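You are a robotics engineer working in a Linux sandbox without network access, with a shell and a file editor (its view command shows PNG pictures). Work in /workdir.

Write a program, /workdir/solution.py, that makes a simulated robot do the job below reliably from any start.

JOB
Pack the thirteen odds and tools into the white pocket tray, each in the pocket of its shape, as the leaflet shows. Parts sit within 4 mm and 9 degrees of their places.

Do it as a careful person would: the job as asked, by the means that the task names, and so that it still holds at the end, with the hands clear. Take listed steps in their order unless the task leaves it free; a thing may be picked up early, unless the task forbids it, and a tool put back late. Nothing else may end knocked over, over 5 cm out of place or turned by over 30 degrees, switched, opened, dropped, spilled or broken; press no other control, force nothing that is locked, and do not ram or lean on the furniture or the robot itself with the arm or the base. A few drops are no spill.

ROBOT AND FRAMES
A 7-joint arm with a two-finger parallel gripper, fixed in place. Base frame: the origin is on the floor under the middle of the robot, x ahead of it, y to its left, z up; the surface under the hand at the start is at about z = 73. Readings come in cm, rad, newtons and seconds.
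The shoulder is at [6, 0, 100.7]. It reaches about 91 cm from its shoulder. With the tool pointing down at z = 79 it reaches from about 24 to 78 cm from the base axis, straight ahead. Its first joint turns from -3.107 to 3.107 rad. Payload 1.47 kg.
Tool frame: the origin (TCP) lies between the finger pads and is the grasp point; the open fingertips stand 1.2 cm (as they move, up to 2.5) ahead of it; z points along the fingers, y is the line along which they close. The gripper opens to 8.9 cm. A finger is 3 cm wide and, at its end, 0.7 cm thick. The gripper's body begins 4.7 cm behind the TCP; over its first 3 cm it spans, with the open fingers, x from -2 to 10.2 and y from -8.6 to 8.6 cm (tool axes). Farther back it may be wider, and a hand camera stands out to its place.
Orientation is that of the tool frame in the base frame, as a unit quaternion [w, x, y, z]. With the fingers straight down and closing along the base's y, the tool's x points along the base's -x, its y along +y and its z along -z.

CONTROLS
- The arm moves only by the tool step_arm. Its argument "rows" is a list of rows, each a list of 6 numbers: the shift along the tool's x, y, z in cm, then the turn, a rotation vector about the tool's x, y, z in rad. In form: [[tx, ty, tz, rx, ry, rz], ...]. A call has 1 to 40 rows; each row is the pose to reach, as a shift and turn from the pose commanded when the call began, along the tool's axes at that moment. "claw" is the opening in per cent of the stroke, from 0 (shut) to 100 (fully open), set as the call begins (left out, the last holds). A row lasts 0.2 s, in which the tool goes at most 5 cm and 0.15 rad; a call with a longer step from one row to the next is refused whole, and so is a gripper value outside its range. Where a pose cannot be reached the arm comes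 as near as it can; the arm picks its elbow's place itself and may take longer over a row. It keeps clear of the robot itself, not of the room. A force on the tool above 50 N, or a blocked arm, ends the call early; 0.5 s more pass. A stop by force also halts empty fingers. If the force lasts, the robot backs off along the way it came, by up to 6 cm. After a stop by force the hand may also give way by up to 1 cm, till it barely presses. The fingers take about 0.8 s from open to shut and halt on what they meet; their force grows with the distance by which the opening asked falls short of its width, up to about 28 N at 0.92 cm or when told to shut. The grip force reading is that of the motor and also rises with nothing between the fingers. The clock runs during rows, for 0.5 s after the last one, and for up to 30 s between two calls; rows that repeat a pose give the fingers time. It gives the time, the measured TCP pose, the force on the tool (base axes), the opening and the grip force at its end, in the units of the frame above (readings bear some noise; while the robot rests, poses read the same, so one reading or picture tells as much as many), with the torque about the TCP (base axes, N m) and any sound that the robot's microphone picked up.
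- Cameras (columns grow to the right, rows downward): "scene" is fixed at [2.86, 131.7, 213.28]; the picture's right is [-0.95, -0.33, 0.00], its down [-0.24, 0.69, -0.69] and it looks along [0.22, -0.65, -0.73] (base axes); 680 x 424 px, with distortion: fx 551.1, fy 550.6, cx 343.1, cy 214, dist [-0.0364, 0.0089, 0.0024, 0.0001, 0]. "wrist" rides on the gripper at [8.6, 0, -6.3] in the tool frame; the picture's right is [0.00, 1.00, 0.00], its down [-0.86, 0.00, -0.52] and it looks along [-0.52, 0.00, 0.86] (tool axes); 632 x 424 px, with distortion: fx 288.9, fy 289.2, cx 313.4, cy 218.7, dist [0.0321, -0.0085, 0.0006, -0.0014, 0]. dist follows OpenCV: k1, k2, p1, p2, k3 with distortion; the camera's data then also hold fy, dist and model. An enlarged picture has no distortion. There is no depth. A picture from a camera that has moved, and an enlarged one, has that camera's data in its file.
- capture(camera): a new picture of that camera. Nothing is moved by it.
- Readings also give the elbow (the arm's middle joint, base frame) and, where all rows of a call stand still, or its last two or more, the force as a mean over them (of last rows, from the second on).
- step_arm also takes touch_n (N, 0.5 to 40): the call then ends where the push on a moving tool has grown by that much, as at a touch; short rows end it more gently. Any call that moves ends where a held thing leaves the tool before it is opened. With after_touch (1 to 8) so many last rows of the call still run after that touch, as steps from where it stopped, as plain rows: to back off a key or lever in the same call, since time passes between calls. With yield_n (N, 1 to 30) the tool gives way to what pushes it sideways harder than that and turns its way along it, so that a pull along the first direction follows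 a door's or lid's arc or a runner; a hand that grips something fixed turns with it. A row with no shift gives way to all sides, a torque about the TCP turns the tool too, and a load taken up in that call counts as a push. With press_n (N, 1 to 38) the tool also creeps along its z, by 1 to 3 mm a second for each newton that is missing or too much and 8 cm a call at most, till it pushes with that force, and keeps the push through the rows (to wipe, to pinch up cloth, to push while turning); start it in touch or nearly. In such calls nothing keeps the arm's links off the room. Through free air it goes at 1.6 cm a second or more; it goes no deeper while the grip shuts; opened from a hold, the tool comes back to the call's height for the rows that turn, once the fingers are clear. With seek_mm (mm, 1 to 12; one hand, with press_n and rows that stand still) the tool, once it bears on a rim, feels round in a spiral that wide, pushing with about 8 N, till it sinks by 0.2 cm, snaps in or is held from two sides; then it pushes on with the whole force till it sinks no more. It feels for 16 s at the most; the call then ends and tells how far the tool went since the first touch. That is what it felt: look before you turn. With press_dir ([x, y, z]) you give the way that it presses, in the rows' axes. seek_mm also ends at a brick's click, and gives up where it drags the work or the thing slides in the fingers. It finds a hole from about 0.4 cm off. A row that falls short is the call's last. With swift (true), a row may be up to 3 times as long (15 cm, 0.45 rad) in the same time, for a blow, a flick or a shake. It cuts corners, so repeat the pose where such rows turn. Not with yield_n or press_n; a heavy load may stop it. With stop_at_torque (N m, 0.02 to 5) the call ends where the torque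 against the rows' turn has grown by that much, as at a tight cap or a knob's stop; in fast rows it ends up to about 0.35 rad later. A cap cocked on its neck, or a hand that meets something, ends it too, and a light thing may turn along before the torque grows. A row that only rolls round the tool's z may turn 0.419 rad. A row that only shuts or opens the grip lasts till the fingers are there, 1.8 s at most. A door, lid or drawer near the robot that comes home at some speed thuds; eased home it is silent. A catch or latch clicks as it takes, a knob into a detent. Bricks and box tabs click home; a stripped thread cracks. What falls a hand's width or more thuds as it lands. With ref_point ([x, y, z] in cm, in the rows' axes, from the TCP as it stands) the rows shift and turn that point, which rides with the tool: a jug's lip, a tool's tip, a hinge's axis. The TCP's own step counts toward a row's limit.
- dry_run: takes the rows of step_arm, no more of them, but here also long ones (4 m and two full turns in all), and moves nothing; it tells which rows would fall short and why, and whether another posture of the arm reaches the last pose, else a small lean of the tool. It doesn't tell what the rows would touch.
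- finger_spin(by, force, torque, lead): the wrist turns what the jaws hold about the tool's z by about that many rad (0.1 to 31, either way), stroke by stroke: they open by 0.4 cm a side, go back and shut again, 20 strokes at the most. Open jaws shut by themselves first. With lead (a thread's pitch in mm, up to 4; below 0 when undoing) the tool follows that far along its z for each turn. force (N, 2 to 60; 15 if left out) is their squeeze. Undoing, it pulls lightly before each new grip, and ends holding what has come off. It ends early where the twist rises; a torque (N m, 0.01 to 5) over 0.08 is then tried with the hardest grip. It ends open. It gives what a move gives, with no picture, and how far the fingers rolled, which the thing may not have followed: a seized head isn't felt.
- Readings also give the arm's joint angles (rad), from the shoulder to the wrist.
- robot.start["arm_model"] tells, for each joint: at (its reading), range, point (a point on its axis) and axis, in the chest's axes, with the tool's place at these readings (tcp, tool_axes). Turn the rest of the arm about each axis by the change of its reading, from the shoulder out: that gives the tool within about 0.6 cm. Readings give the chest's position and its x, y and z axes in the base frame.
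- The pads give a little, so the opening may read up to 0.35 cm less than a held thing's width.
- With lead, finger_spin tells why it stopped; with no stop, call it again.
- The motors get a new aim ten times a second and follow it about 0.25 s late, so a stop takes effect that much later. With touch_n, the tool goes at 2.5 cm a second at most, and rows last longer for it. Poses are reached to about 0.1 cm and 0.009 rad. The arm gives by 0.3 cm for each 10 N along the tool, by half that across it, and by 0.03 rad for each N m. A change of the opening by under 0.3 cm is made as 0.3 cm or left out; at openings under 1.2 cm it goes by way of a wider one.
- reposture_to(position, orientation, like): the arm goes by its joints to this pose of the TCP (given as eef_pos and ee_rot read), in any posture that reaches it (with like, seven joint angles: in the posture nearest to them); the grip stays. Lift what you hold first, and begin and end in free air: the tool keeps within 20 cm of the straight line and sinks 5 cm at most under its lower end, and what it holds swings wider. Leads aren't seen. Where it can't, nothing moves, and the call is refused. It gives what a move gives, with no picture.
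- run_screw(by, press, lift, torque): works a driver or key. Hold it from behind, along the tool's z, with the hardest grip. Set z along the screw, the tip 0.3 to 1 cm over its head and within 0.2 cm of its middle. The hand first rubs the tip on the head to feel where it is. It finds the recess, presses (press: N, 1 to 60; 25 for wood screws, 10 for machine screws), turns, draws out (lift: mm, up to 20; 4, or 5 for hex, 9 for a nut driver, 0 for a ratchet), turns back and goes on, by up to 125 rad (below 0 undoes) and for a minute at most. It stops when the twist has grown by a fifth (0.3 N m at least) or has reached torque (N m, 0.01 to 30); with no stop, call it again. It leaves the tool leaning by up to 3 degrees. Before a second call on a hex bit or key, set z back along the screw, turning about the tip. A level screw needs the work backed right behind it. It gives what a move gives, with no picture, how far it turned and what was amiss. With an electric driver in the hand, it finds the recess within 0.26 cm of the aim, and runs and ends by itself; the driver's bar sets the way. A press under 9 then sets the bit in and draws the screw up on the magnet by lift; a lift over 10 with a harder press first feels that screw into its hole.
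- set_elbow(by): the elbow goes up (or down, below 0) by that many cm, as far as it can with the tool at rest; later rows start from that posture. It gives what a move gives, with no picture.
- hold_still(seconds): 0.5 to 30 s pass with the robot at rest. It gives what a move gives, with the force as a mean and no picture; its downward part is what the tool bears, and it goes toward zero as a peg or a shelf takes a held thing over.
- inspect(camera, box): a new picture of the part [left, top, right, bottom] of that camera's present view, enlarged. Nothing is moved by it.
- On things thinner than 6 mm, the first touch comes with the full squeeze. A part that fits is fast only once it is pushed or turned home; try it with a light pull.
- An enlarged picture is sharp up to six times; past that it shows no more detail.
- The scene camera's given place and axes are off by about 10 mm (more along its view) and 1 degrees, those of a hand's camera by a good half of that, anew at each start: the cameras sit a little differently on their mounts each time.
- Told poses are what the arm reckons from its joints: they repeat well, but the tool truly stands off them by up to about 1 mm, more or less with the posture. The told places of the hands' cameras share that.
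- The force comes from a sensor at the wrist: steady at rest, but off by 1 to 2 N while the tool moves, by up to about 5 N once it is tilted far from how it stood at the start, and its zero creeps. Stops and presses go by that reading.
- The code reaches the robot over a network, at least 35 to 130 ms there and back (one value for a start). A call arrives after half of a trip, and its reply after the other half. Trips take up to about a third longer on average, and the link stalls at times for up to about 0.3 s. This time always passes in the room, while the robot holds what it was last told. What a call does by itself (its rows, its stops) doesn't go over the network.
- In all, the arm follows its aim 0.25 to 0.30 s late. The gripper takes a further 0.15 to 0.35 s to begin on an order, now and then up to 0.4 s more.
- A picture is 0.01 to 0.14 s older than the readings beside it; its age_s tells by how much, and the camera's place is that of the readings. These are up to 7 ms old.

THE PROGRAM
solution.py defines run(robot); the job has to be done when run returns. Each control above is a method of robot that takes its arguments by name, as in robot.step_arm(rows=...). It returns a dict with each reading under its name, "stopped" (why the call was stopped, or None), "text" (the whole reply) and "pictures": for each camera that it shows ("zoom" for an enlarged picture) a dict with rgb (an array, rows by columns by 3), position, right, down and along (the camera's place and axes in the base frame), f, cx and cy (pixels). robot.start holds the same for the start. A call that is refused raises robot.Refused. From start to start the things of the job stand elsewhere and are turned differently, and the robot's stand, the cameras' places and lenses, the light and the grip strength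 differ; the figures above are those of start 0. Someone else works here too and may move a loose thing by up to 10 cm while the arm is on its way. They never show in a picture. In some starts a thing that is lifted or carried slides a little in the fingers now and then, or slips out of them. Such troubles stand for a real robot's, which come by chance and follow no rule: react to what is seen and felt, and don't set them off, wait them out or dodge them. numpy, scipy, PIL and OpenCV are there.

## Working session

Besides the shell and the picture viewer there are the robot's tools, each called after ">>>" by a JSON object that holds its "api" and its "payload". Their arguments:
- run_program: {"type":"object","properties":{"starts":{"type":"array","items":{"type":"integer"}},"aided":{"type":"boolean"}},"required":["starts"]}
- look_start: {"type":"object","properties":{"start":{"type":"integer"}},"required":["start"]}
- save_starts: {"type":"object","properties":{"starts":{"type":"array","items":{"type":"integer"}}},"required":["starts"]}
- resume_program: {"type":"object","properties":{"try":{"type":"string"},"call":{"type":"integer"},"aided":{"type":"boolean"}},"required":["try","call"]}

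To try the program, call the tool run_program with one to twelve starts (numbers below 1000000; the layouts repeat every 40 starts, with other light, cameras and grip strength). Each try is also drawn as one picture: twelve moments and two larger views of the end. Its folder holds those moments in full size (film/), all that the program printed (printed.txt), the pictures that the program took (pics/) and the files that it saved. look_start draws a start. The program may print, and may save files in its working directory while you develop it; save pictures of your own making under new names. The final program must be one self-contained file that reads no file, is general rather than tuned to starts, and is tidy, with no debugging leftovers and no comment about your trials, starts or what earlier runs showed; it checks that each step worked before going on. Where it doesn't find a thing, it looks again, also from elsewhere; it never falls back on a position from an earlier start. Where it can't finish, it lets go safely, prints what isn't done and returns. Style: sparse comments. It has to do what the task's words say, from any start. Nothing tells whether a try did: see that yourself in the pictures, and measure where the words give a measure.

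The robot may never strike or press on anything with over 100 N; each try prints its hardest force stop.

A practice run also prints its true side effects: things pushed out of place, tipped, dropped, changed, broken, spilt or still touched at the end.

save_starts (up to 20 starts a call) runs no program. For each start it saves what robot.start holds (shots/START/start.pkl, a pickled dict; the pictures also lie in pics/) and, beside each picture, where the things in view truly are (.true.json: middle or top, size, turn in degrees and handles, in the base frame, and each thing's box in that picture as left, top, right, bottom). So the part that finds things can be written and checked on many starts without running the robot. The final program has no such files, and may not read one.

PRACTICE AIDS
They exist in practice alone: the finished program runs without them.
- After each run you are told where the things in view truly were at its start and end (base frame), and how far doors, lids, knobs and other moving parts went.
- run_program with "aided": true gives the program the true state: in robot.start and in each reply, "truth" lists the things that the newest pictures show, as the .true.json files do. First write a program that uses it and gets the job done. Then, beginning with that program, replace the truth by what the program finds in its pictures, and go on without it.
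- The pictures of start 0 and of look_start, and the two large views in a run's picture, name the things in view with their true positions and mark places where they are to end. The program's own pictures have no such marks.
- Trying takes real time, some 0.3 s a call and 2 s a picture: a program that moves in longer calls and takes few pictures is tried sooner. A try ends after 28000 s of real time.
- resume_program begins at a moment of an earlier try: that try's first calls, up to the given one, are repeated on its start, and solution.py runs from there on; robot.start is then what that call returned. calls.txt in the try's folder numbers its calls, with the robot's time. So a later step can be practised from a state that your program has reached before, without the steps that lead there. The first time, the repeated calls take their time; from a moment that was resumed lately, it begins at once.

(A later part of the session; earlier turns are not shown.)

```bash
cd /workdir && sed -n 292,432p src/f_job.py
```

```text
            if item is not first and np.linalg.norm((item.T - views[0].tool)[:2, 3]) > 24:
                continue
            fit = self.sight(views if item is first else views[:1], item, item is first)
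            trace('sight', item.name, fit and (round(fit.rating, 2), round(fit.support, 2), round(fit.visible, 2), (fit.T - item.T)[:3, 3].round(2))) if item is first or fit and (fit.rating < SEEN + 0.1 or np.linalg.norm((fit.T - item.T)[:3, 3]) > 1) else 0
            if fit and fit.rating > SEEN - 0.1 * (item.sure and np.linalg.norm((fit.T - item.T)[:3, 3]) < 0.5):
                item.update(fit.T, item.sure or item is first)
            elif item is first:
                item.lose()
        return True

    def look_closely(self, item, view):
        """Reads from an enlarged picture which way up and round the part is, if that is open. True if it did."""
        def marks_show(T):
            return part.marks and T[2, 2] > 0.9 and top_shown(view, part, T, things) > 0

        part, things = item.part, self.scene.things(item) + [(TRAY_BULK, self.scene.tray)]
        ends = not item.ends_read and any(top_shown(view, part, T, things) > 0.4 for T in part.twins(item.T))
        if not (ends or not item.marks_read and marks_show(item.T)):
            return False
        close = self.zoom(view, apply(item.T, part.points))
        item.T = fit_pose([close], part, item.T, LYING, 0.15, things).T
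        if ends:
            item.T, item.blank_faces = read_ends(close, part, item.T, item.blank_faces, things)
            item.ends_read = True
        if marks_show(item.T):
            item.T, item.marks_read = read_marks(close, part, item.T), True
            trace('marks', item.name, round(np.degrees(heading(item.T[:3, 0])), 1), item.T[:2, 3].round(1))
        return True

    def hunt(self, item, fallen=True):
        """Looks for a lost part, first near where it was, then everywhere; in the end a faint lead will do."""
        scene, leads = self.scene, []
        if fallen:
            item.doubt()
        self.hunts += 1
        bearing = to_polar(scene.tray)[0] + 0.12 * (self.hunts % 3 - 1)
        stations = [self.station_over(T, 25, aside, back) for T in (item.last, scene.tray) if fallen and T is not None
                    for aside, back in ((0, 0), (7, 8), (-7, 8))]
        for station in stations + [self.station(bearing + turn, radius, lean, 29) for turn, radius, lean in SURVEY]:
            self.travel(station, STROKE)
            view = self.look()
            if self.sight_tray([view]) is False:
                self.regain_tray()
            leads += [(rating - item.remoteness(T), part, T) for rating, part, T in self.scan(view, item.part, fallen)]
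            self.assign(leads, [item], SEEN + 0.1)
            if item.T is not None:
                return True
        self.assign(leads, [item], 0.2)
        if item.T is None:
            item.false_leads.clear()
        return item.T is not None

    # ------------------------------------------------ taking a part

    def first_in_reach(self, item, moves, beyond):
        """The first of the moves that the arm can make; beyond collects the poses that it can't reach."""
        def in_reach(*stages):
            return self.arm.can_follow(self.arm.path(to_polar(shifted(T, z * UP)) for T, z in stages))

        limit = len(beyond) + 16
        for move in moves:
            pick, place = move.pick(item.T), self.scene.target(move) @ move.hand
            if any(alike(T, other) for T in (pick, place) for other in beyond):
                continue
            if in_reach((pick, 7), (pick, 0), (pick, 5), (place, 5), (place, 0)):
                trace('move', item.name, move.home, round(move.cost, 1), move.skew, to_polar(pick).round(2), to_polar(place).round(2))
                return move
            beyond.append(place if in_reach((pick, 7), (pick, 0), (pick, 5)) else pick)
            trace('beyond', 'place' if beyond[-1] is place else 'pick', to_polar(beyond[-1]).round(2))
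            if len(beyond) == limit:
                return None

    def choose(self, item):
        arm, scene = self.arm, self.scene
        for again in (False, True):
            beyond = []
            move = self.first_in_reach(item, scene.moves_home(item, arm.aim), beyond)
            # a leaning hand has to let go higher up, and the marker rolls if it falls far
            if not move or item.part is MARKER and move.hand[2, 2] > -0.99 and not item.set_aside:
                move = self.first_in_reach(item, scene.moves_aside(item, arm.aim), beyond) or move
            if move or again or not beyond or not self.unwind():
                trace('no move', item.name, item.T[:3, 3].round(1), item.T[2, :3].round(2)) if not move else 0
                return move

    def close_in(self, item):
        """Brings the open fingers just over the part, as often as it takes; returns the move that then holds."""
        scene, part = self.scene, item.part
        move, low, stuck = None, False, False
        for _ in range(10):
            move, planned = move or self.choose(item), item.T
            top = apply(planned, part.points)[:, 2].max()
            if move:
                level = top + 0.8 if low else max(top + 2, scene.table + 8.5)
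                arrived = self.travel(self.above(move.pick(planned), move.opening, level), move.opening)
            elif stuck:
                tipped = part is BRUSH and item.T[2, 2] < 0.7 and self.drag(item, tipping=True)
                if not (tipped or self.drag(item, tipping=False) or item.times_misled(item.T)):
                    item.lose()
                return None
            else:
                arrived, low, stuck = self.travel(self.station_over(planned, 14), STROKE), False, True
            if not arrived:
                move, low = None, False
                continue
            views = [self.look()]
            if not low and scene.propped(item):
                views = self.look_twice(views[0])
            if not self.refresh(views, item):
                move, low = None, False
            elif item.T is None or len(views) > 1 and self.accept(item, views[-1]):
                return None
            elif np.linalg.norm((item.T - planned)[:3, 3]) > 4:
                move, low, stuck = None, False, False
            elif (self.look_closely(item, views[-1]) or move is None
                  or np.linalg.norm((item.T - planned)[:3, 3]) > 1 or angle_between(item.T, planned) > 0.15
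                  or not low and self.note_roll(item, views[0])):
                move, low = None, False
            elif item.roll and not scene.propped(item) and self.drag(item, tipping=True):
                return None
            elif scene.pick_cost(item, item.T, move)[0] == np.inf:
                move, low = None, True
            elif low:
                return move
            else:
                low = True
        return None

    def note_roll(self, item, view):
        """Reads whether the screwdriver has rolled, unless that can't be put right; True if this is news."""
        before = item.roll
        item.roll = read_roll(view, item.T) if item.part is SCREWDRIVER and item.times_rolled < 8 else 0
        item.times_rolled += item.roll != 0
        return bool(item.roll) != bool(before)

    def drag(self, item, tipping):
        """Draws the part a little way, or tips it over, with the shut fingertips; False if there is no way to."""
        arm = self.arm
        for tool, way in self.scene.drags(item, arm.aim, tipping)[:6]:
            if self.travel(shifted(tool, 2 * UP), 0):
                trace('drag', item.name, way.round(1))
                if arm.line(shifted(tool, -0.8 * UP), step=0.3, touch_n=3):
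```

```bash
cd /workdir && cat src/e_plan.py
```

```text
# ---------------------------------------------------------------- where things are, and how to take them

TILTS = (0, 0.25, 0.5, 0.78, 1.03, -0.25, -0.54, -0.79)
SKEWS = ((0, 0), (0, 0.22), (0, -0.22), (0.35, 0), (-0.35, 0), (0.7, 0), (-0.7, 0))
PAD_GAP = 0.2


@functools.lru_cache(None)
def hand_points(opening):
    """Points on the outside of the fingers, and with a margin those of the gripper, its camera and the wrist."""
    tip = tip_depth(opening)
    profile = ((0, 0), (0, 0.7), (1.3, 0), (1.3, 1.05), (2.5, 1.05), (3.6, 1.1),
               (4.4, 1.9), (5.3, 3.9), (6, 4.9), (7.5, 4.9))
    points = [(x, side * (opening / 2 + out), tip - back)
              for back, out in profile for x in (-1.5, -0.5, 0.5, 1.5) for side in (1, -1)]
    points += itertools.product((-2.7, 2.7), (-4.5, -2.2, 0, 2.2, 4.5), (-4.5, -6.5))
    points += itertools.product((4.5, 6.2, 8, 9.5, 11), (-1.8, 0, 1.8), (-5.2, -9))
    return np.vstack([points] + [ring(5.2, z, 14) for z in (-9, -11.5, -14, -17, -20, -23)])


def strain(tool):
    """The reach that is left at this pose, how far the last joint is turned, and where the joint before it can be."""
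    flange = tool[:3, 3] - 24.7 * tool[:3, 2]
    back = SHOULDER - flange
    local = back @ tool[:3, :3]
    span = np.hypot(np.hypot(*local[:2]) - 7.6, local[2])
    elbow = (0.55 * back + UP * np.sqrt(max(0, 32.4 ** 2 - span ** 2 / 4))) @ tool[:3, :3]
    return 64.9 - span, abs(heading(-elbow)), flange + np.outer((7.6, -7.6), tool[:3, :2] @ unit(elbow[:2]))


def posture_cost(tool):
    spare, twist, _ = strain(tool)
    spare = min(spare, strain(shifted(tool, 8 * UP))[0])
    camera = np.hypot(*(apply(tool, (10, 0, -7)) - SHOULDER)[:2])
    if spare < 0.6 or twist > 2.9:
        return np.inf
    return 0.5 * max(0, 4 - spare) + 3 * max(0, twist - 2.4) + 0.4 * max(0, 18 - camera)


def closing_axes(part, up, tight):
    """Nearly level directions in the part's frame across which it can be gripped, each with its width."""
    size = np.r_[(part.body[:, 1] - part.body[:, 0])[:2], part.high[2] - part.low[2]]
    if part.kind == "block":
        axes = [(np.eye(3)[k], size[k]) for k in range(part.turns == 1, 3) if abs(up[k]) < 0.45]
    elif part.kind == "drum" and abs(up[2]) > 0.9:
        axes = [(axis, size[1]) for axis in ring(1, 0, 24)[:12:1 + tight]]
    else:
        side = unit(np.cross(part.axis, up))
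        axes = [(apply(pose(turn=lean * part.axis), side), size[1]) for lean in (0, 0.22, -0.22)[:1 + 2 * part.turns]]
        axes += [(UP, size[2])] * bool(tight and abs(up[2]) < 0.45)
    return [(sign * axis, width) for axis, width in axes for sign in (1, -1)]


def seat_fingers(part, axes, width, floors, aside):
    """Where the fingers cover most of the part while their tips stay above both floors.

    axes: the tool's, in the part's frame. floors: up direction, least height, and the cost of going lower.
    aside: how far off the middle they have to be. Returns the tool's pose in the part's frame and what the hold costs.
    """
    middle, size = part.body.mean(1), part.body[:, 1] - part.body[:, 0]
    by_ends = abs(axes[2, 1]) > 0.7
    middle[2] = part.middle[2] if by_ends else middle[2]
    size = size * (np.abs(axes[:, 1]) < 0.5 if part.kind == "block" or by_ends else part.axis)
    face = ((np.arange(60)[:, None] + 0.5) * (0.819173, 0.671044, 0.549700) % 1 - 0.5) * size @ axes[:, ::2]
    tips = np.dstack(np.meshgrid(aside or np.arange(-2, 2.1, 0.25), np.arange(-2.5, 2.5, 0.08))).reshape(-1, 2)
    cover = (np.clip((1.5 - np.abs(face[:, 0] - tips[:, :1])) / 0.3, 0, 1)
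             * np.clip((tips[:, 1:] - face[:, 1]) / 0.4, 0, 1) * (tips[:, 1:] - face[:, 1] < 3.3))
    share = cover.mean(1)
    off_centre = np.linalg.norm(cover @ face, axis=1) / (cover.sum(1) + 1e-9)
    cost = np.where(share > 0.13, 1 - np.sqrt(share), np.inf) + 0.1 * off_centre + 0.03 * np.abs(tips[:, 0])
    places = middle + tips @ axes[:, ::2].T
    for up, least, price in floors:
        lowest = places @ up - 1.5 * abs(axes[:, 0] @ up) - (width / 2 + 0.7) * abs(axes[:, 1] @ up)
        cost += price * np.maximum(0, least - lowest)
    best = cost.argmin()
    return frame(*axes.T, places[best] - axes[:, 2] * tip_depth(width)), 4 * cost[best]


class Item:
    """One part of the job. T is its pose, None while it is lost; once it is known for sure, its outline will do.

    last: where it first stood, or where the hand last had it.
    """

    def __init__(self, name, part, x, y, turn):
        self.name, self.part = name, part
        self.seat = pose((x, y, TRAY_TOP - part.depth), (0, 0, turn))
        self.T = self.last = None
        self.packed = self.marks_read = self.sure = self.set_aside = False
        self.ends_read = True
        self.roll = self.times_rolled = 0
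        self.false_leads, self.failed_picks, self.blank_faces = [], [], []

    def put(self, T, sure):
        if self.T is None:
            self.blank_faces = []
        if self.T is None or np.linalg.norm((T - self.T)[:3, 3]) > 1 or angle_between(T, self.T) > 0.3:
            self.marks_read = False
        self.T, self.sure = settle(self.part, T), sure
        if sure and self.last is None:
            self.last = self.T

    def update(self, T, sure):
        """Takes up a new sighting. While the part hasn't moved, it keeps its own among the poses that look alike."""
        if angle_between(T, self.T) > 0.2:
            twins, count = self.part.twins(T) if self.part.inlay else [T], self.part.turns or 72
            same = min((P @ pose(turn=(0, 0, 2 * PI * k / count)) for P in twins for k in range(count)),
                       key=lambda P: angle_between(P, self.T))
            if np.linalg.norm((same - self.T)[:3, 3]) < 0.5 and angle_between(same, self.T) < 0.2:
                T = same
        tumbled = min(T[2, :3] @ self.T[2, :3], T[:3, 2] @ self.T[:3, 2]) < 0.7
        self.put(T, sure)
        if tumbled:
            self.doubt()

    def doubt(self):
        """Forgets what only a close look can tell, as after a fall."""
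        self.packed = self.marks_read = self.sure = False
        self.ends_read = self.part.inlay is None

    def lose(self):
        self.false_leads.append(apply(self.T, self.part.middle))
        self.T = None

    def times_misled(self, T):
        return sum(np.linalg.norm(apply(T, self.part.middle) - lead) < 2 for lead in self.false_leads)

    def remoteness(self, T):
        """How much less a lead is worth for being far from where the part last was."""
        return 0 if self.last is None else np.clip(0.008 * (np.linalg.norm((T - self.last)[:2, 3]) - 12), 0, 0.25)

    def seats(self):
        count = self.part.repeats if self.marks_read else self.part.turns or 24
        return [self.seat @ pose(turn=(0, 0, 2 * PI * k / count)) for k in range(count)]


class Move:
    """A way to take a part and set it down. hand: the tool in the part's frame; target: in the tray's if home.

    skew: how far the hand comes in turned and leaning against the part's sides, where it can't come in square.
    """

    def __init__(self, hand, width, skew, target=None, home=False):
        self.hand, self.width, self.skew, self.target, self.home = hand, width, skew, target, home
        self.span = width / np.cos(skew[0]) + 3 * abs(np.tan(skew[0])) + 1.5 * abs(skew[1])
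        self.opening = self.span + 1.0

    def swung(self, T, share=1.0):
        """The part's pose once the closing fingers have turned it into line with them."""
        tool = T @ self.hand
        pivot = apply(tool, (0, 0, tip_depth(self.width)))
        turn = self.skew[0] * UP + self.skew[1] * np.cross(tool[:3, 1], UP)
        return pose(pivot + 0.6 * abs(self.skew[1]) * UP, turn * share) @ shifted(T, -pivot)

    def pick(self, T):
        return self.swung(T) @ self.hand


class Scene:
    def __init__(self):
        self.items = [Item(*step) for step in STEPS]
        self.tray = self.leaflet = self.aerial = None
        self.clutter = self.room = np.zeros(PLAN.shape[:2], np.uint8)

    @property
    def table(self):
        return self.tray[2, 3]

    def move_tray(self, T):
        for item in self.items:
            if item.packed:
                item.T = T @ inv(self.tray) @ item.T
        self.tray = T

    def load(self):
        return [(item.part, inv(self.tray) @ item.T) for item in self.items if item.packed]

    def target(self, move):
        return self.tray @ move.target if move.home else move.target

    def seat(self, item):
        return min((self.tray @ seat for seat in item.seats()), key=lambda T: angle_between(T, item.T))

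    def is_home(self, item):
        part, T, seat = item.part, item.T, self.seat(item)
        off = apply(T, part.middle) - apply(seat, part.middle)
        lift = off[2] + np.abs(T[2, :2]) @ part.high[:2]
        return np.hypot(*off[:2]) < 0.35 and lift < 0.65 * part.depth and angle_between(T, seat) < 0.15

    def map_table(self, views):
        """Notes the room among the parts, and what else lies about on the table."""
        self.clutter, self.room = find_clutter(views, self.tray), np.zeros(PLAN.shape[:2], np.uint8)
        outlines = [footprint(shape, T) for shape, T in self.things() if isinstance(shape, Part)]
        outlines.append(footprint(TRAY_BULK, self.tray))
        cv2.fillConvexPoly(self.room, cv2.convexHull(np.vstack(outlines)), 1)
        for outline in outlines:
            cv2.fillConvexPoly(self.clutter, outline, 0)
            cv2.polylines(self.clutter, [outline], True, 0, 11)
        self.clutter = cv2.dilate(self.clutter, np.ones((5, 5), np.uint8))

    def things(self, but=None):
        things = [(item.part, item.T) for item in self.items if item is not but]
        things += [(LEAFLET, self.leaflet), (AERIAL_BULK, self.aerial)]
        return [(shape, T) for shape, T in things if T is not None]

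    def over_tray(self, point, margin=0.0):
        return (np.abs(apply(inv(self.tray), point)[:2]) < np.array([15, 10.5]) + margin).all()

    def near_tray(self, item):
        """Whether the part may be resting on the tray."""
        return TRAY_BULK.distance(apply(inv(self.tray) @ item.T, item.part.points) * (1, 1, 0)).min() < 0.1

    def propped(self, item):
        return self.near_tray(item) or touches(item.part, item.T, self.things(item), 0.4)

    def clearance(self, points, but=None, table=True):
        """The least distance, up to 3, from these points to anything; they may come near the table and the tray's top."""
        local = apply(inv(self.tray), points)
        over, beside = local[:, 2] - TRAY_TOP, (np.abs(local[:, :2]) - TRAY_BULK.high[:2]).max(1)
        least = min(3.0, local[:, 2].min() + 0.8 if table else 3.0, np.maximum(beside, over + 0.8 * (over > 0.03)).min())
        for shape, T in self.things(but):
            local = apply(inv(T), points)
            local = local[((local > shape.low - 3) & (local < shape.high + 3)).all(1)]
            if len(local):
                least = min(least, shape.distance(local).min() - 0.5 * (not isinstance(shape, Part)))
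        return least

    def headroom(self, tool, width, home, margin=0.1):
        """How far above this pose the tool must stay for the fingertips to keep off the tray or the table."""
        tips = apply(tool, hand_points(round(width, 1)))[:, 2].min()
        return max(-0.1, self.table + TRAY_TOP * home + margin - tips)

    def room_cost(self, tool, opening, but=None):
        wrist = np.vstack([ring(5, -3, 8), -6 * UP])
        points = np.vstack([apply(tool, hand_points(round(opening, 1))), *(wrist + joint for joint in strain(tool)[2])])
        gap = self.clearance(points, but)
        return np.inf if gap < 0.2 else 3 * max(0, 0.9 - gap) + 1.5 * self.cluttered(points)

    def cluttered(self, points):
        column, row = plan_cell(points[points[:, 2] < self.table + 7.7]).T
        return self.clutter[row, column].any()

    def way_inward(self, item, tool, points):
        """The free level shift that takes the held part farthest from the table's edge; None if none is worth it."""
        def margin(way):
            return min(11, distances[tuple(plan_cell(body + way).T[::-1])].min())

        distances = cv2.distanceTransform(1 - self.clutter, cv2.DIST_L2, 5) / 2
        body, load = apply(item.T, item.part.surface[0]), apply(tool, points)
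        best = margin(0) + 2, None
        for direction in ring(1, 0, 16):
            for length in range(1, 10):
                way = length * direction
                if (margin(way) < margin(way - direction) or self.cluttered(load + way) > self.cluttered(load)
                        or self.clearance(load + way, item, False) < 1.2 or posture_cost(shifted(tool, way)) == np.inf
                        or not self.room[tuple(plan_cell(body.mean(0) + way)[::-1])]):
                    break
                best = max(best, (margin(way) - 0.2 * length, way), key=lambda option: option[0])
        return best[1] if 0 < margin(0) < 7 else None

    def free_spots(self, item):
        """Places near the arm where the part can be set down on the bare table."""
        radius = np.linalg.norm(PLAN - SHOULDER[:2], axis=2)
        taken = np.uint8((self.clutter > 0) | (self.room == 0))
        for shape, T in self.things(item) + [(TRAY_BULK, self.tray)]:
            cv2.fillConvexPoly(taken, footprint(shape, T), 1)
        free = cv2.distanceTransform(1 - taken, cv2.DIST_L2, 5) / 2
        worth = (np.minimum(free, item.part.radius + 6) - 0.03 * np.linalg.norm(PLAN - item.T[:2, 3], axis=2)
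                 - 0.4 * np.maximum(0, np.abs(radius - 47) - 12) - 99 * (free < 3.5))
        spots = []
        for _ in range(5):
            spots.append(PLAN[np.unravel_index(worth.argmax(), worth.shape)])
            worth[np.linalg.norm(PLAN - spots[-1], axis=2) < 7] = -999
        return [np.r_[spot, self.table] for spot in spots]

    def moves_home(self, item, present):
        seats = [(0.0, self.tray @ seat) for seat in item.seats() if item.T[2, 2] > 0.7 and not item.roll]
        return self.moves(item, item.T, seats, True, present)

    def moves_aside(self, item, present):
        """Moves to the table that leave the part better placed: upright, or else a step nearer to that."""
        part, up = item.part, item.T[2, :3]
        spots = list(enumerate(self.free_spots(item)))
        ahead = heading((self.tray @ item.seat)[:3, 0])
        standing, headlong = ([(0.4 * k + 0.6 * abs(yaw), part.resting(turn_of(pose(turn=(0, 0, ahead + yaw)) @ T), spot))
                               for k, spot in spots for yaw in np.arange(-5, 7) * PI / 6]
                              for T in (np.eye(4), pose(turn=(PI, 0, 0))))
        sides = [unit(up * (1, 1, 0))] if part.kind == "drum" and abs(up[2]) < 0.9 else ring(1, 0, 4)
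        lying = [(0.4 * k, part.resting(turn_of(pose(turn=UP * (heading(spot - SHOULDER) + yaw))
                                                @ inv(frame(-UP, np.cross(UP, side), side, 0))), spot))
                 for k, spot in spots for yaw in (-1.57, -1.05, 1.05, 1.57) for side in sides
                 if up[2] < 0.7 and part.turns != 1]
        useful = {}
        for tight in (False, True):
            yield from self.moves(item, item.T, standing[::1 + 2 * tight], False, present, tight)
            for move in self.moves(item, item.T, lying, False, present, tight):
                if id(move.target) not in useful:
                    useful[id(move.target)] = any(self.moves(item, move.target, standing, False, present))
                if useful[id(move.target)]:
                    yield move
        if up[2] < -0.7:
            yield from self.moves(item, item.T, headlong[::3], False, present, True)

    def moves(self, item, T, targets, home, present, tight=False):
        """Ways to bring the part from the pose T to one of the targets, given as (cost, pose); cheapest first.

        tight: also by poorer holds, which keep the fingers off what is near the part.
        """
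        part, up, middle = item.part, T[2, :3], apply(T, item.part.middle)
        floors = [self.table] * (not self.over_tray(middle)) + [self.table + TRAY_TOP] * int(self.over_tray(middle, 4))
        floors += [floors[-1] + 0.8, floors[-1] + 1.6] * tight
        skews = [(turn, lean) for turn, lean in SKEWS
                 if (not turn or part.turns == 1) and (not lean or part.kind == "block" and not home)]
        drop_price = 50 if not home else 1.5 if part is MARKER else 0.8
        options, holds = [], {}
        for (axis, width), tilt, floor, aside in itertools.product(closing_axes(part, up, tight), TILTS, floors,
                                                                   (0, 0.9, -0.9, 1.8, -1.8)[:1 + 4 * tight]):
            down = unit(axis * (axis @ up) - up)
            z = down * np.cos(tilt) + np.cross(axis, down) * np.sin(tilt)
            axes = np.column_stack([np.cross(axis, z), axis, z])
            for extra, target in targets:
                end_up = target[2, :3]
                end_tilt, end_lean = np.arctan2(axes[:, 0] @ end_up, -z @ end_up), abs(axis @ end_up)
                if end_lean > (0.3 if part.kind == "rod" and not home else 0.05) or not -0.85 < end_tilt < 1.1:
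                    continue
                key = (floor, aside, *axes.round(3).ravel(), *end_up.round(3))
                if key not in holds:
                    end_floor = self.table + TRAY_TOP * home + PAD_GAP - target[2, 3]
                    hand, cost = seat_fingers(part, axes, width, [(up, floor + 0.3 - T[2, 3], 50),
                                                                  (end_up, end_floor, drop_price)], aside)
                    holds[key] = hand, [(cost + np.abs(skew) @ (6, 24) + posture_cost(pick)
                                         + 0.2 * angle_between(present, pick)
                                         + 3 * sum(alike(pick, failed) for failed in item.failed_picks) ** 2, skew)
                                        for skew in skews for pick in [Move(hand, width, skew).pick(T)]]
                hand, picks = holds[key]
                if min(picks)[0] < 30:
                    place = target @ hand
                    cost = (extra + posture_cost(place) + 0.1 * width + 0.1 * angle_between(T @ hand, place)
                            + 16 * end_lean + sum(abs(t) * (2.5 if t < 0 else 1.5) for t in (tilt, end_tilt)))
                    options += [(cost + more, Move(hand, width, skew, target, home)) for more, skew in picks
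                                if cost + more < 30]
        options.sort(key=lambda option: option[0])
        ready, picks = [], {}
        for cost, move in options + [(np.inf, None)]:
            while ready and ready[0][0] <= cost:
                yield ready.pop(0)[1]
            if move is None:
                return
            key = id(move.hand), move.skew
            if key not in picks:
                picks[key] = self.pick_cost(item, T, move)
            more, move.opening = picks[key]
            if more < np.inf:
                more += self.place_cost(item, move.target @ move.hand, move, 0.35)
            if more < np.inf and home:
                more += self.sight_cost(item, move)
            if more < np.inf and (home or self.clearance(apply(move.target, part.surface[0]), item) > 0.7):
                move.cost = cost + more
                move.target = inv(self.tray) @ move.target if home else move.target
                ready = sorted(ready + [(cost + more, move)], key=lambda option: option[0])

    def place_cost(self, item, tool, move, least):
        """What letting go at this pose costs; by then the part has to be at least so deep in its pocket."""
        raised = self.headroom(tool, move.width, move.home)
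        if move.home and item.part.depth - raised < least:
            return np.inf
        return self.room_cost(shifted(tool, raised * UP), move.width + 1.0, item)

    def sight_cost(self, item, move):
        """What it costs if little of the tray shows to the hand's camera while the part hangs over its pocket."""
        T = shifted(move.target, (item.part.depth + 0.5) * UP)
        camera, points = T @ move.hand @ CAMERA, apply(self.tray, TRAY.points)
        local = apply(inv(camera), points)
        points = points[(np.abs(local[:, :2]) < local[:, 2:] * (1.05, 0.7)).all(1)]
        shown = (~hidden(camera[:3, 3], points, self.things(item) + [(item.part, T)])).sum()
        return np.inf if shown < 75 else 0.05 * max(0, 110 - shown)

    def pick_cost(self, item, T, move):
        """What closing in on the part costs, and how wide to open for it."""
        if any(move.skew) and min(self.clearance(apply(move.swung(T, share), item.part.surface[0]), item)
                                  for share in (0.5, 1)) < 0.4:
            return np.inf, STROKE
        plays = np.array([0.7] if move.skew[1] else [2.4, 1.6, 1.0])
        return min((self.room_cost(move.pick(T), opening, None if T is item.T else item) + 0.4 * k, opening)
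                   for k, opening in enumerate(np.minimum(move.span + plays, STROKE)))

    def drags(self, item, present, tipping):
        """Ways to draw the part into the open by its top, or to tip it by its edge: the tool's pose and the stroke."""
        points = apply(item.T, item.part.surface[0])
        height = points[:, 2].max()
        top, sides = points[points[:, 2] > height - 0.3], points[points[:, 2] > points[:, 2].min() + 0.6]
        top = np.r_[top[np.linalg.norm(top - top.mean(0), axis=1).argmin(), :2], height + tip_depth(0)]
        ways, leads, turns = ring(3.5, 0, 16), (0, 0.5), np.arange(4) * PI / 2
        if tipping:
            across = unit(np.cross(UP, item.T[:3, 0]))
            top += across * ((apply(item.T, item.part.middle) - top) @ across)
            ways = [2.1 * side * across for side in (1, -1) if side * item.roll >= 0 or item.roll > 1]
            ways = [way for way in ways if self.clearance(sides + way, item, False) > 0.3]
            leads, turns = [0.9 if not item.roll else 0.65 if item.roll > 1 else 0.4], turns[1::2]
        options = []
        for way in ways:
            gain = sum(self.clearance(sides + share * way, item, False) for share in (0.3, 0.6, 1))
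            gain += 2 * self.room[tuple(plan_cell(top + 2 * way)[::-1])]
            for turn, lead, tilt in itertools.product(turns, leads, (0, 0.4)):
                outward = np.cross(unit((top - SHOULDER) * (1, 1, 0)), UP)
                tool = (pose(top + lead * unit(way), tilt * outward) @ pose(turn=(0, 0, heading(way) + turn))
                        @ pose(turn=(PI, 0, 0)))
                cost = sum(posture_cost(T) + self.room_cost(T, 0, item) for T in (tool, shifted(tool, way)))
                if cost < np.inf:
                    cost += abs(np.sin(turn)) + 8 * tilt + 0.2 * angle_between(present, tool)
                    options.append((cost - gain, tool, way))
        return [option[1:] for option in sorted(options, key=lambda option: option[0])]
```

```bash
cd /workdir && cat src/c_zfind.py; cat dev/pics.py dev/stretch.py
```

```text
# ---------------------------------------------------------------- finding parts

PER_CM = 3.0
LYING = (1, 1, 0.06, 0.01, 0.01, 0.3)
ASKEW = (0.6, 0.6, 0.6, 0.25, 0.25, 0.25)
SEATED = (0.1, 0.1, 0.05, 0.005, 0.005, 0.03)
UPRIGHT = ((0, 0, 0),)


@functools.lru_cache(None)
def top_layers(part, tumble):
    """The part from above: for each material its colour, its height and a fine mask."""
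    T = part.resting(tumble, np.zeros(3))
    half = int((part.radius + 1.2) * PER_CM)
    steps = np.arange(-3 * half - 1, 3 * half + 2) / (3 * PER_CM)
    spots = np.dstack([*np.meshgrid(steps, steps), np.zeros((len(steps),) * 2)]).reshape(-1, 3)
    t, solid = part.cast(apply(inv(T), 200 * UP), (spots - 200 * UP) @ T[:3, :3])
    colour = np.where(np.isfinite(t), part.colours[solid], -1)
    return [(c, np.median(200 * (1 - t[colour == c])), np.float32(colour == c).reshape(len(steps), -1))
            for c in set(colour) - {-1} if (colour == c).sum() > 20]


def edge_field(image):
    """How surely an edge runs through each pixel, as two maps: a vector at twice the edge's angle."""
    dx, dy = (np.atleast_3d(cv2.Sobel(image, -1, *order)) for order in ((1, 0), (0, 1)))
    field = ((dx + 1j * dy) ** 2).mean(2)
    field /= np.abs(field) + 300
    return np.float32([field.real, field.imag])


@functools.lru_cache(None)
def top_patterns(part, tumble, yaw, by_edges):
    layers = top_layers(part, tumble)
    total = sum(mask.sum() ** 0.3 for _, _, mask in layers)
    patterns = []
    for _, _, mask in layers:
        size = len(mask)
        turned = cv2.warpAffine(mask, cv2.getRotationMatrix2D((size // 2,) * 2, -np.degrees(yaw), 1), (size, size))
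        small = cv2.resize(turned, (size // 3,) * 2, interpolation=cv2.INTER_AREA)
        around = np.maximum(cv2.GaussianBlur(small, (0, 0), 0.6 * PER_CM) - small, 0)
        edges = edge_field(15 * small)
        pattern = edges / np.hypot(*edges).sum() if by_edges else [small / small.sum() - 0.5 * around / around.sum()]
        patterns += [layer * mask.sum() ** 0.3 / total for layer in pattern]
    return patterns


def sightings(view, part, level, tumble, centre, radius, mask, by_edges=False):
    """Where the picture, seen from above, is most like the part's top in its colours or its edges: (score, pose)."""
    low, high = centre[:2] - radius - part.radius - 1, centre[:2] + radius + part.radius + 1
    x, y = np.meshgrid(*(np.arange(a, b, 1 / PER_CM) for a, b in zip(low, high)))
    maps = []
    for colour, height, _ in top_layers(part, tumble):
        uv = view.project(np.dstack([x, y, np.full_like(x, level + height)]))
        layers = edge_field(view.sample(uv)) if by_edges else [view.sample(uv, view.odds(colour, 1)[view.cells])]
        maps += [layer * (view.sees(uv) & (view.pick(mask, uv) == 0)) for layer in layers]
    turns = 1 if any(tumble) else part.turns
    step = PI / (40 if part.radius > 7 else 20 if part.radius > 5 else 12)
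    yaws = np.arange(0, 2 * PI / turns - 0.01, step) if turns else [0.0]
    scores = np.array([sum(cv2.filter2D(layer, -1, pattern)
                           for layer, pattern in zip(maps, top_patterns(part, tumble, yaw, by_edges))) for yaw in yaws])
    best = scores.max(0) * (np.hypot(x - centre[0], y - centre[1]) < radius)
    peaks = np.argwhere((best == maximum_filter(best, 7)) & (best > 0.3))
    lying = part.resting(tumble, np.zeros(3))
    return [(best[p], pose((x[p], y[p], level), (0, 0, yaws[scores[:, p[0], p[1]].argmax()])) @ lying)
            for p in sorted(map(tuple, peaks), key=lambda p: -best[p])[:8]]


def colour_votes(view, part, T, shifts, mask, floor=0.0):
    """For each shift in the picture and each point of the part's near side: the odds of its colour there."""
    points, normals, colour = part.surface
    facing = (unit(apply(inv(T), view.eye) - points) * normals).sum(1)
    keep = (facing > 0.15) & (apply(T, points)[:, 2] > floor)
    kinds = 2 * colour[keep] + (normals[keep] @ T[2, :3] > 0.55)
    uv = view.project(apply(T, points[keep])) + shifts[:, None]
    seen = view.sees(uv) & (view.pick(mask, uv) == 0)
    votes = np.zeros(seen.shape, np.float32)
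    for kind in set(kinds):
        votes[:, kinds == kind] = view.odds(kind // 2, kind % 2)[view.pick(view.cells, uv[:, kinds == kind])]
    return votes * seen, seen, facing[keep], colour[keep]


def slide(view, part, T, mask):
    """Shifts a pose a little to where its colours agree best."""
    middle = apply(T, part.middle)
    shifts = (np.argwhere(np.ones((5, 5))) - 2) * 0.22 * view.f / np.linalg.norm(middle - view.eye)
    votes, _, facing, _ = colour_votes(view, part, T, shifts, mask)
    score = votes @ facing / facing.sum() - 0.02 * np.abs(np.argwhere(np.ones((5, 5))) - 2).sum(1)
    moved = view.on_level([view.project(middle) + shifts[score.argmax()]], middle[2])[0]
    return score.max(), shifted(T, moved - middle)


def judge(view, part, fit, mask, floor=0.0):
    """Rates a fit by its outline and its colours above the level floor, from 0 to 1."""
    votes, seen, facing, colour = colour_votes(view, part, fit.T, np.zeros((1, 2)), mask, floor)
    weight = facing * seen[0]
    agree = np.clip(votes[0] / 2 + 0.75, 0, 1)
    each = [(agree @ (weight * (colour == c)) + 1) / (weight[colour == c].sum() + 2) for c in set(colour)]
    fit.visible = weight.sum() / max(facing.sum(), 1)
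    fit.rating = fit.support * np.sqrt(agree @ weight / max(weight.sum(), 1) * min(each, default=0))
    fit.rating *= 1 if fit.T[2, 2] > 0.7 else 0.9
    return fit


def settle(part, T):
    """The same pose, with a rod rolled so that its z points up."""
    if part.kind != "rod":
        return T
    side = unit(np.cross(UP, T[:3, 0]))
    level = frame(T[:3, 0], side, np.cross(T[:3, 0], side), apply(T, part.middle))
    return level @ pose(-part.middle)


def top_shown(view, part, T, things):
    """How squarely the part's top faces the camera; 0 if a finger or one of the things is in the way."""
    points = apply(T, np.vstack(part.inlay or part.marks))
    clear = view.sees(view.project(points)) & ~hidden(view.eye, points, things)
    return unit(view.eye - apply(T, part.middle)) @ T[:3, 2] * (clear.mean() > 0.9)


def read_marks(view, part, T):
    """Turns the pose about the part's axis to where its marks stand out most."""
    def contrast(P):
        mark, beside = (view.sample(view.project(apply(P, points))[None])[0] for points in part.marks)
        return np.linalg.norm(mark - (beside if part.turns else np.median(beside, axis=0)), axis=1).mean()

    yaws = [0, PI] if part.turns else np.linspace(-PI, PI, 60, endpoint=False) / part.repeats
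    return max((T @ pose(turn=(0, 0, yaw)) for yaw in yaws), key=contrast)


def read_ends(view, part, T, blank, things):
    """Tells the part's top from the faces like it by its inlay; if none shows that, it is on one not yet seen.

    blank: the directions of the faces that are known to lack it. Returns the pose, and these directions anew.
    """
    def contrast(P):
        inlay, beside = (np.median(view.sample(view.project(apply(P, points))[None])[0], axis=0) for points in part.inlay)
        return np.linalg.norm(inlay - beside) / np.linalg.norm(inlay + beside + 20)

    twins = part.twins(T)
    shown = [P for P in twins if top_shown(view, part, P, things) > 0.25]
    best = max(shown, key=contrast, default=T)
    trace('ends', [(round(top_shown(view, part, P, things), 2), round(contrast(P), 2)) for P in twins], np.round(blank, 1).tolist())
    if contrast(best) > 0.19:
        return best, [P[:3, 2] for P in twins if P is not best]
    for known in (blank, []):
        known = known + [P[:3, 2] for P in shown]
        if left := [P for P in twins if all(P[:3, 2] @ normal < 0.8 for normal in known)]:
            return max(left, key=lambda P: P[2, 2] + 0.2 * (P is twins[0])), known


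def read_roll(view, T):
    """How far the screwdriver has rolled from its rest, in which the black stripes are at its sides."""
    def greenness(angle):
        line = np.linspace((-5.8, 0, 0), (-2.2, 0, 0), 9) + 1.2 * np.array([0, np.cos(angle), 1 + np.sin(angle)])
        rgb = view.sample(view.project(apply(T, line))[None])[0]
        return np.median(rgb @ (-1, 2, -1) / (rgb.sum(1) + 15))

    green = [greenness(angle) for angle in np.radians(np.arange(30, 151, 10))]
    trace('roll', np.round(green, 1))
    return np.repeat((PI / 4, PI / 2, -PI / 4), (4, 5, 4))[np.argmin(green)] * (min(green) < 0.33 * max(green))


def masked(view, things, before=None):
    """The pixels that these things cover; with before, only the parts that are nearer than that point."""
    mask = np.zeros_like(view.blind)
    for shape, T in things:
        if before is None or (isinstance(shape, Part) and
                              np.linalg.norm(apply(T, shape.middle) - view.eye) < np.linalg.norm(before - view.eye)):
            view.cover(mask, apply(T, shape.points))
    return mask


def fit_in_depth(views, part, T, things):
    """The best fit to two views of a part that may lie anyhow, and nearer or farther than this pose."""
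    T = fit_pose(views[:1], part, T, ASKEW, 0.4, things).T
    ray = unit(apply(T, part.middle) - views[0].eye)
    return max((fit_pose(views, part, shifted(T, by * ray), ASKEW, 0.4, things) for by in (0, -0.9, 0.9, 1.8)),
               key=lambda fit: fit.support)


def guesses(view, part, level, centre, radius, mask, tumbles):
    return sorted((slide(view, part, T, mask) for tumble in tumbles
                   for _, T in sightings(view, part, level, tumble, centre, radius, mask)), key=lambda guess: -guess[0])


def search(view, part, level, centre, radius, things, tumbles=UPRIGHT):
    """Fits of the part lying on this level within radius of centre."""
    mask = masked(view, things)
    fits = [judge(view, part, fit_pose([view], part, T, LYING, 0.4, things), mask)
            for score, T in guesses(view, part, level, centre, radius, mask, tumbles)[:3 + len(tumbles)] if score > -0.3]
    return [fit for fit in fits if fit.visible > 0.55]


def search_tray(view, part, tray, things):
    """Fits of the part lying anyhow on the tray, whose own colours and rims mustn't be taken for it."""
    mask = masked(view, things)
    on_tray = view.against(masked(view, [(TRAY_BULK, tray)]) & ~mask)
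    view, tumbles = view.without(TRAY.rims(tray)), UPRIGHT + part.tumbles() + part.leanings()
    level = tray[2, 3] + TRAY_TOP
    by_edges = sorted((guess for tumble in tumbles
                       for guess in sightings(view, part, level, tumble, tray[:3, 3], 19, mask, True)),
                      key=lambda guess: -guess[0])
    by_colour = guesses(on_tray, part, level, tray[:3, 3], 19, mask, tumbles)
    fits = [fit_pose([view], part, T, ASKEW, 0.4, things) for _, T in by_colour[:20] + by_edges[:8]]
    return [judge(view, part, fit, masked(view, things, apply(fit.T, part.middle))) for fit in fits]


def vacant(point, things):
    return all(shape.distance(apply(inv(T), point[None]))[0] > 0.6 for shape, T in things)


def touches(part, T, things, gap):
    """Whether the part comes this near to one of the other parts."""
    points = apply(T, part.surface[0])
    return any(isinstance(shape, Part) and np.linalg.norm((P - T)[:2, 3]) < shape.radius + part.radius + 3
               and shape.distance(apply(inv(P), points)).min() < gap for shape, P in things)


def search_propped(view, part, level, centre, radius, things):
    """Fits of the part leaning on another one that stands on this level."""
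    leads = guesses(view, part, level, centre, radius, masked(view, things), UPRIGHT + part.tumbles() + part.leanings())
    leads = [T for score, T in leads if score > -0.3 and touches(part, T, things, 1.0)]
    fits = [fit_pose([view], part, T, ASKEW, 0.4, things) for T in leads[:8]]
    fits = [judge(view, part, fit, masked(view, things, apply(fit.T, part.middle))) for fit in fits]
    return [fit for fit in fits if fit.visible > 0.55 and vacant(apply(fit.T, part.middle), things)]
"""sheet of a clean run's pictures by call number: pics.py RUN n1 n2 ..."""
import sys; sys.path.insert(0,'/workdir/dev')
from data import *
def bycall(run):
    calls=[l.split() for l in open(f'/workdir/runs/{run}/calls.txt')]
    ns=[int(c[0]) for c in calls if c[3] in('capture','inspect')]
    fs=sorted([f for f in glob.glob(f'/workdir/runs/{run}/pics/*.png') if '/000_' not in f],key=lambda f:int(f.split('/')[-1].split('_')[0]))
    return dict(zip(ns,fs))
if __name__=='__main__':
    F=bycall(sys.argv[1]); ims=[]
    for n in map(int,sys.argv[2:]):
        im=cv2.imread(F[n])[:,:,::-1].copy(); cv2.putText(im,str(n),(4,26),0,0.9,(255,255,0),2); ims.append(im)
    sheet(ims,4,(380,255))
"""stretch.py RUN a b [step]: call pattern and a sheet of the pictures between two calls"""
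import sys; sys.path.insert(0,'/workdir/dev')
from pics import *
run,a,b=sys.argv[1],int(sys.argv[2]),int(sys.argv[3]); step=int(sys.argv[4]) if len(sys.argv)>4 else 1
calls=[l.split() for l in open(f'/workdir/runs/{run}/calls.txt')]
print(''.join({'step_arm':'s','capture':'c','dry_run':'d','set_elbow':f' {c[0]}e','inspect':'i','reposture_to':'R'}[c[3]] for c in calls if a<=int(c[0])<b))
F=bycall(run); ims=[]
for n in [n for n in F if a<=n<b][::step][:30]:
    im=cv2.imread(F[n])[:,:,::-1].copy(); cv2.putText(im,f'{n}',(4,36),0,1.3,(255,255,0),3); ims.append(im)
sheet(ims,6,(270,181))
```

```bash
cd /workdir && cat dev/data.py | head -80; python dev/stretch.py 062_start358 330 520; sed -n 1,60p src/b_parts.py
```

```text
import sys,pickle,glob,json; sys.path.insert(0,'/workdir/dev')
from lib import *
np.set_printoptions(suppress=True,linewidth=200,precision=3)
NAMES={'green screwdriver':SCREWDRIVER,'short red brush':BRUSH,'blue marker':MARKER,'porcelain fuse holder':FUSE_HOLDER,'orange timer':TIMER,'round black buzzer':BUZZER,'white phone charger':CHARGER,'yellow transformer':TRANSFORMER,'dark red scent bottle':BOTTLE,'teal block battery':BATTERY,'tall blue capacitor':CAPACITOR,'round silver motor':MOTOR}
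NAME={v:k.split()[-1] for k,v in NAMES.items()}
def tpose(t): return pose([*t['centre'][:2],t['foot_top_z'][0]],[0,0,np.radians(t['yaw'])])
def layout(s):
    out={}
    for f in glob.glob(f'/workdir/shots/{s%40}/pics/*.true.json'):
        for t in json.load(open(f))['things']: out[(t['name'],round(t['centre'][0]),round(t['centre'][1]))]=t
    return list(out.values())
S8=(0,1,2,6,7,8,16,23,30,33,36,39)
def views008(s):
    fix=pickle.load(open('/workdir/dev/fix008.pkl','rb'))[s]
    out=[]
    V=pickle.load(open(f'/workdir/runs/008_start{s}/views.pkl','rb'))[:8]
    for v in V:
        w=View(v,fix)
        for h in finger_hulls(v['open']): w.cover(w.blind,apply(v['tool'],h))
        out.append(w)
    tr={}
    for v in V:
        for t in v['truth']: tr[(t['name'],round(t['centre'][0]),round(t['centre'][1]))]=t
    return out,list(tr.values())
def zooms0():
    he=pickle.load(open('/workdir/dev/he0.pkl','rb'))
    return [(View(v,pose(he[:3],he[3:6])),v['truth']) for v in pickle.load(open('/workdir/dev/views0.pkl','rb')) if v['name'] in NAMES]
def draw(im,w,P,T,col=(255,0,255),k=1):
    uv=w.project(apply(T,P.outline(apply(inv(T),w.eye),w.f*k,300)[0]))
    for p in uv: cv2.circle(im,tuple((((p+.5)*k-.5)*16).astype(int)),10,col,-1,cv2.LINE_AA,4)
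S9=(0,1,2,5,6,7,15,16,19,21,29,32)
def log(run):
    L=pickle.load(open(f'/workdir/runs/{run}/log.pkl','rb'))
    fs=sorted([f for f in glob.glob(f'/workdir/runs/{run}/pics/*.png') if '/000_' not in f],key=lambda f:int(f.split('/')[-1].split('_')[0]))
    for e,f in zip([e for e in L if e['pic']],fs): e['file']=f
    return L
def picture(run,e):
    c,p=list(e['pic'].items())[0]
    return dict(p,rgb=cv2.imread(e['file'])[:,:,::-1])
def view_of(run,e,fix=None):
    a=Arm.__new__(Arm);a.mount=e['mount'];a.fix=e['fix'] if fix is None else fix;a.gain=e.get('gain',np.ones(3))
    a.reading=e['tool'];a.opening=e['opening']
    return a.view(picture(run,e))
def load(run,fix=None):
    L=log(run);tr={}
    for e in L:
        for t in e['out'].get('truth') or (): tr[(t['name'],round(t['centre'][0]),round(t['centre'][1]))]=t
    return [view_of(run,e,fix) for e in L if 'tool' in e],list(tr.values())
ITEM={s[0]:s[1] for s in STEPS}
def sheet(ims,cols=3,size=(420,420),out='/tmp/a.png'):
    ims=[cv2.resize(i,size,interpolation=cv2.INTER_CUBIC) if i.shape[1::-1]!=size else i for i in ims]
    while len(ims)%cols: ims.append(np.zeros_like(ims[0]))
    cv2.imwrite(out,np.vstack([np.hstack(ims[i:i+cols]) for i in range(0,len(ims),cols)])[:,:,::-1])
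def crop(w,P,Ts,size=420,label='',margin=1.35):
    uv=w.project(apply(Ts[0],P.points)); c=(uv.min(0)+uv.max(0))/2; h=max(20,(uv.max(0)-uv.min(0)).max()/2*margin); k=size/2/h
    M=np.array([[k,0,size/2-k*c[0]],[0,k,size/2-k*c[1]]])
    im=cv2.warpAffine(w.rgb,M,(size,size),flags=cv2.INTER_CUBIC)
    for T,col in zip(Ts,((255,0,255),(0,255,255),(0,255,0))):
        if col is None: continue
        uv=w.project(apply(T,P.outline(apply(inv(T),w.eye),w.f*k/3,300)[0])); uv=uv[w.sees(uv)]
        for p in uv: cv2.circle(im,tuple(((p*k+M[:,2])*16).astype(int)),14,col,-1,cv2.LINE_AA,4)
    cv2.putText(im,str(label),(4,16),0,0.55,(255,255,0),1,cv2.LINE_AA)
    return im
def matches(w,P,T,reach=0.06,size=500,around=None,things=(),label=''):
    """crop with model outline (magenta) and found edges (green trusted)"""
    uv=w.project(apply(T,P.points if around is None else around)); c=(uv.min(0)+uv.max(0))/2; h=(uv.max(0)-uv.min(0)).max()/2*1.12; k=size/2/h
    M=np.array([[k,0,size/2-k*c[0]],[0,k,size/2-k*c[1]]]); im=cv2.warpAffine(w.rgb,M,(size,size),flags=cv2.INTER_CUBIC)
    m=match_outline(w,P,T,max(1.6,reach*w.f/np.linalg.norm(T[:3,3]-w.eye)),things)
    if m:
        for p,q,t in zip(w.project(apply(T,m[0])),m[2],m[3]):
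            cv2.circle(im,tuple(((p*k+M[:,2])*16).astype(int)),10,(255,0,255),-1,cv2.LINE_AA,4)
            if t>0.3: cv2.circle(im,tuple(((q*k+M[:,2])*16).astype(int)),10,(0,255,255),-1,cv2.LINE_AA,4)
    cv2.putText(im,str(label),(4,16),0,0.55,(255,255,0),1,cv2.LINE_AA)
    return im
def scene_at(L,n):
    st=[s for e in L if e['n']<=n for s in e.get('steps',())][-1][3]
    sc=Scene(); sc.tray=st['tray']; sc.leaflet=st['leaflet']
    for it in sc.items: it.T,it.packed=st['items'][it.name]; it.last=it.T
    return sc
def job_at(L,n):
 330eddscidscscssscsdsss 350edscddscscssscsdscscssss 374eddsciddscscssscsdscscssss 400eddscddscscssscsdscscssss 425eddsciddscscssscsdscscssss 451eddscddscscssscsdscscssss 476eddsciddscscssscsdscscssss 502eddscscddscscssscs


# ---------------------------------------------------------------- the parts

def block(length, width, z0, z1, bevel=0.0):
    return box(-length / 2, length / 2, -width / 2, width / 2, z0, z1, bevel)


def cut(points, z0, z1):
    return np.column_stack([points[:, :2], np.clip(points[:, 2], z0, z1)])


def drum(radius, z0, z1, chamfer=0.0, at=(0, 0), sides=32):
    top = [(z1 - chamfer, radius), (z1, radius - chamfer)] if chamfer else [(z1, radius)]
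    return lathe([(z0, radius)] + top, at, sides)


def ring(radius, z, count, at=(0, 0), turn=0.0):
    a = np.arange(count) * 2 * PI / count + turn
    return np.column_stack([at[0] + radius * np.cos(a), at[1] + radius * np.sin(a), np.full(count, z)])


class Part(Shape):
    """Its frame lies in the middle of its underside, x along its length.

    kind: "rod" lies along x, "drum" stands along z, "block" has flat sides. body: the box that the fingers may take.
    marks: pairs of points that differ in colour, which tell how it is turned; they repeat so many times a turn.
    inlay: where both ends have the same shape, points on the top's inlay and points beside it.
    """

    def __init__(self, kind, solids, body, depth, marks=None, repeats=0, inlay=None):
        super().__init__(solids)
        self.kind, self.depth, self.marks, self.repeats, self.inlay = kind, depth, marks, repeats, inlay
        self.body = np.array(body, float).reshape(3, 2)
        self.turns = {"drum": 0, "block": 2}[kind] if self.radius < 5 else 1
        self.axis = np.array({"rod": (1, 0, 0), "drum": UP, "block": (0, 0, 0)}[kind], float)
        points, normals, solid = self.skin(900)
        colour = self.colours[solid]
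        share = np.sqrt(np.bincount(colour).astype(float) + 1e-9)
        keep = np.arange(len(points)) * 0.618034 % 1 < 260 / (share.sum() * share[colour])
        self.surface = points[keep], normals[keep], colour[keep]

    def resting(self, turn, place):
        """Its pose when turned so and set down on this place."""
        T = pose(turn=turn)
        return shifted(T, place - np.r_[apply(T, self.middle)[:2], apply(T, self.points)[:, 2].min()])

    def tumbles(self):
        """The ways that it can lie after a fall, as turns."""
        sides = ((PI / 2, 0, 0), (-PI / 2, 0, 0), (0, PI / 2, 0), (0, -PI / 2, 0), (PI, 0, 0))
        return {0: sides[::4], 1: sides[:2] * (self.kind == "block"), 2: sides}[self.turns]

    def leanings(self):
        """The ways that it can lean on something."""
        return tuple(tuple(np.divide(turn, 2)) for turn in self.tumbles() if turn[0] != PI)

    def twins(self, T):
        """The poses that differ only by the inlay: turned over, and rolled if its section is square."""
        count = 4 if self.kind == "block" and np.ptp((self.high - self.low)[1:]) < 0.1 else 2
        return [T @ pose(self.middle, (2 * PI * k / count, 0, 0)) @ pose(-self.middle) for k in range(count)]
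```

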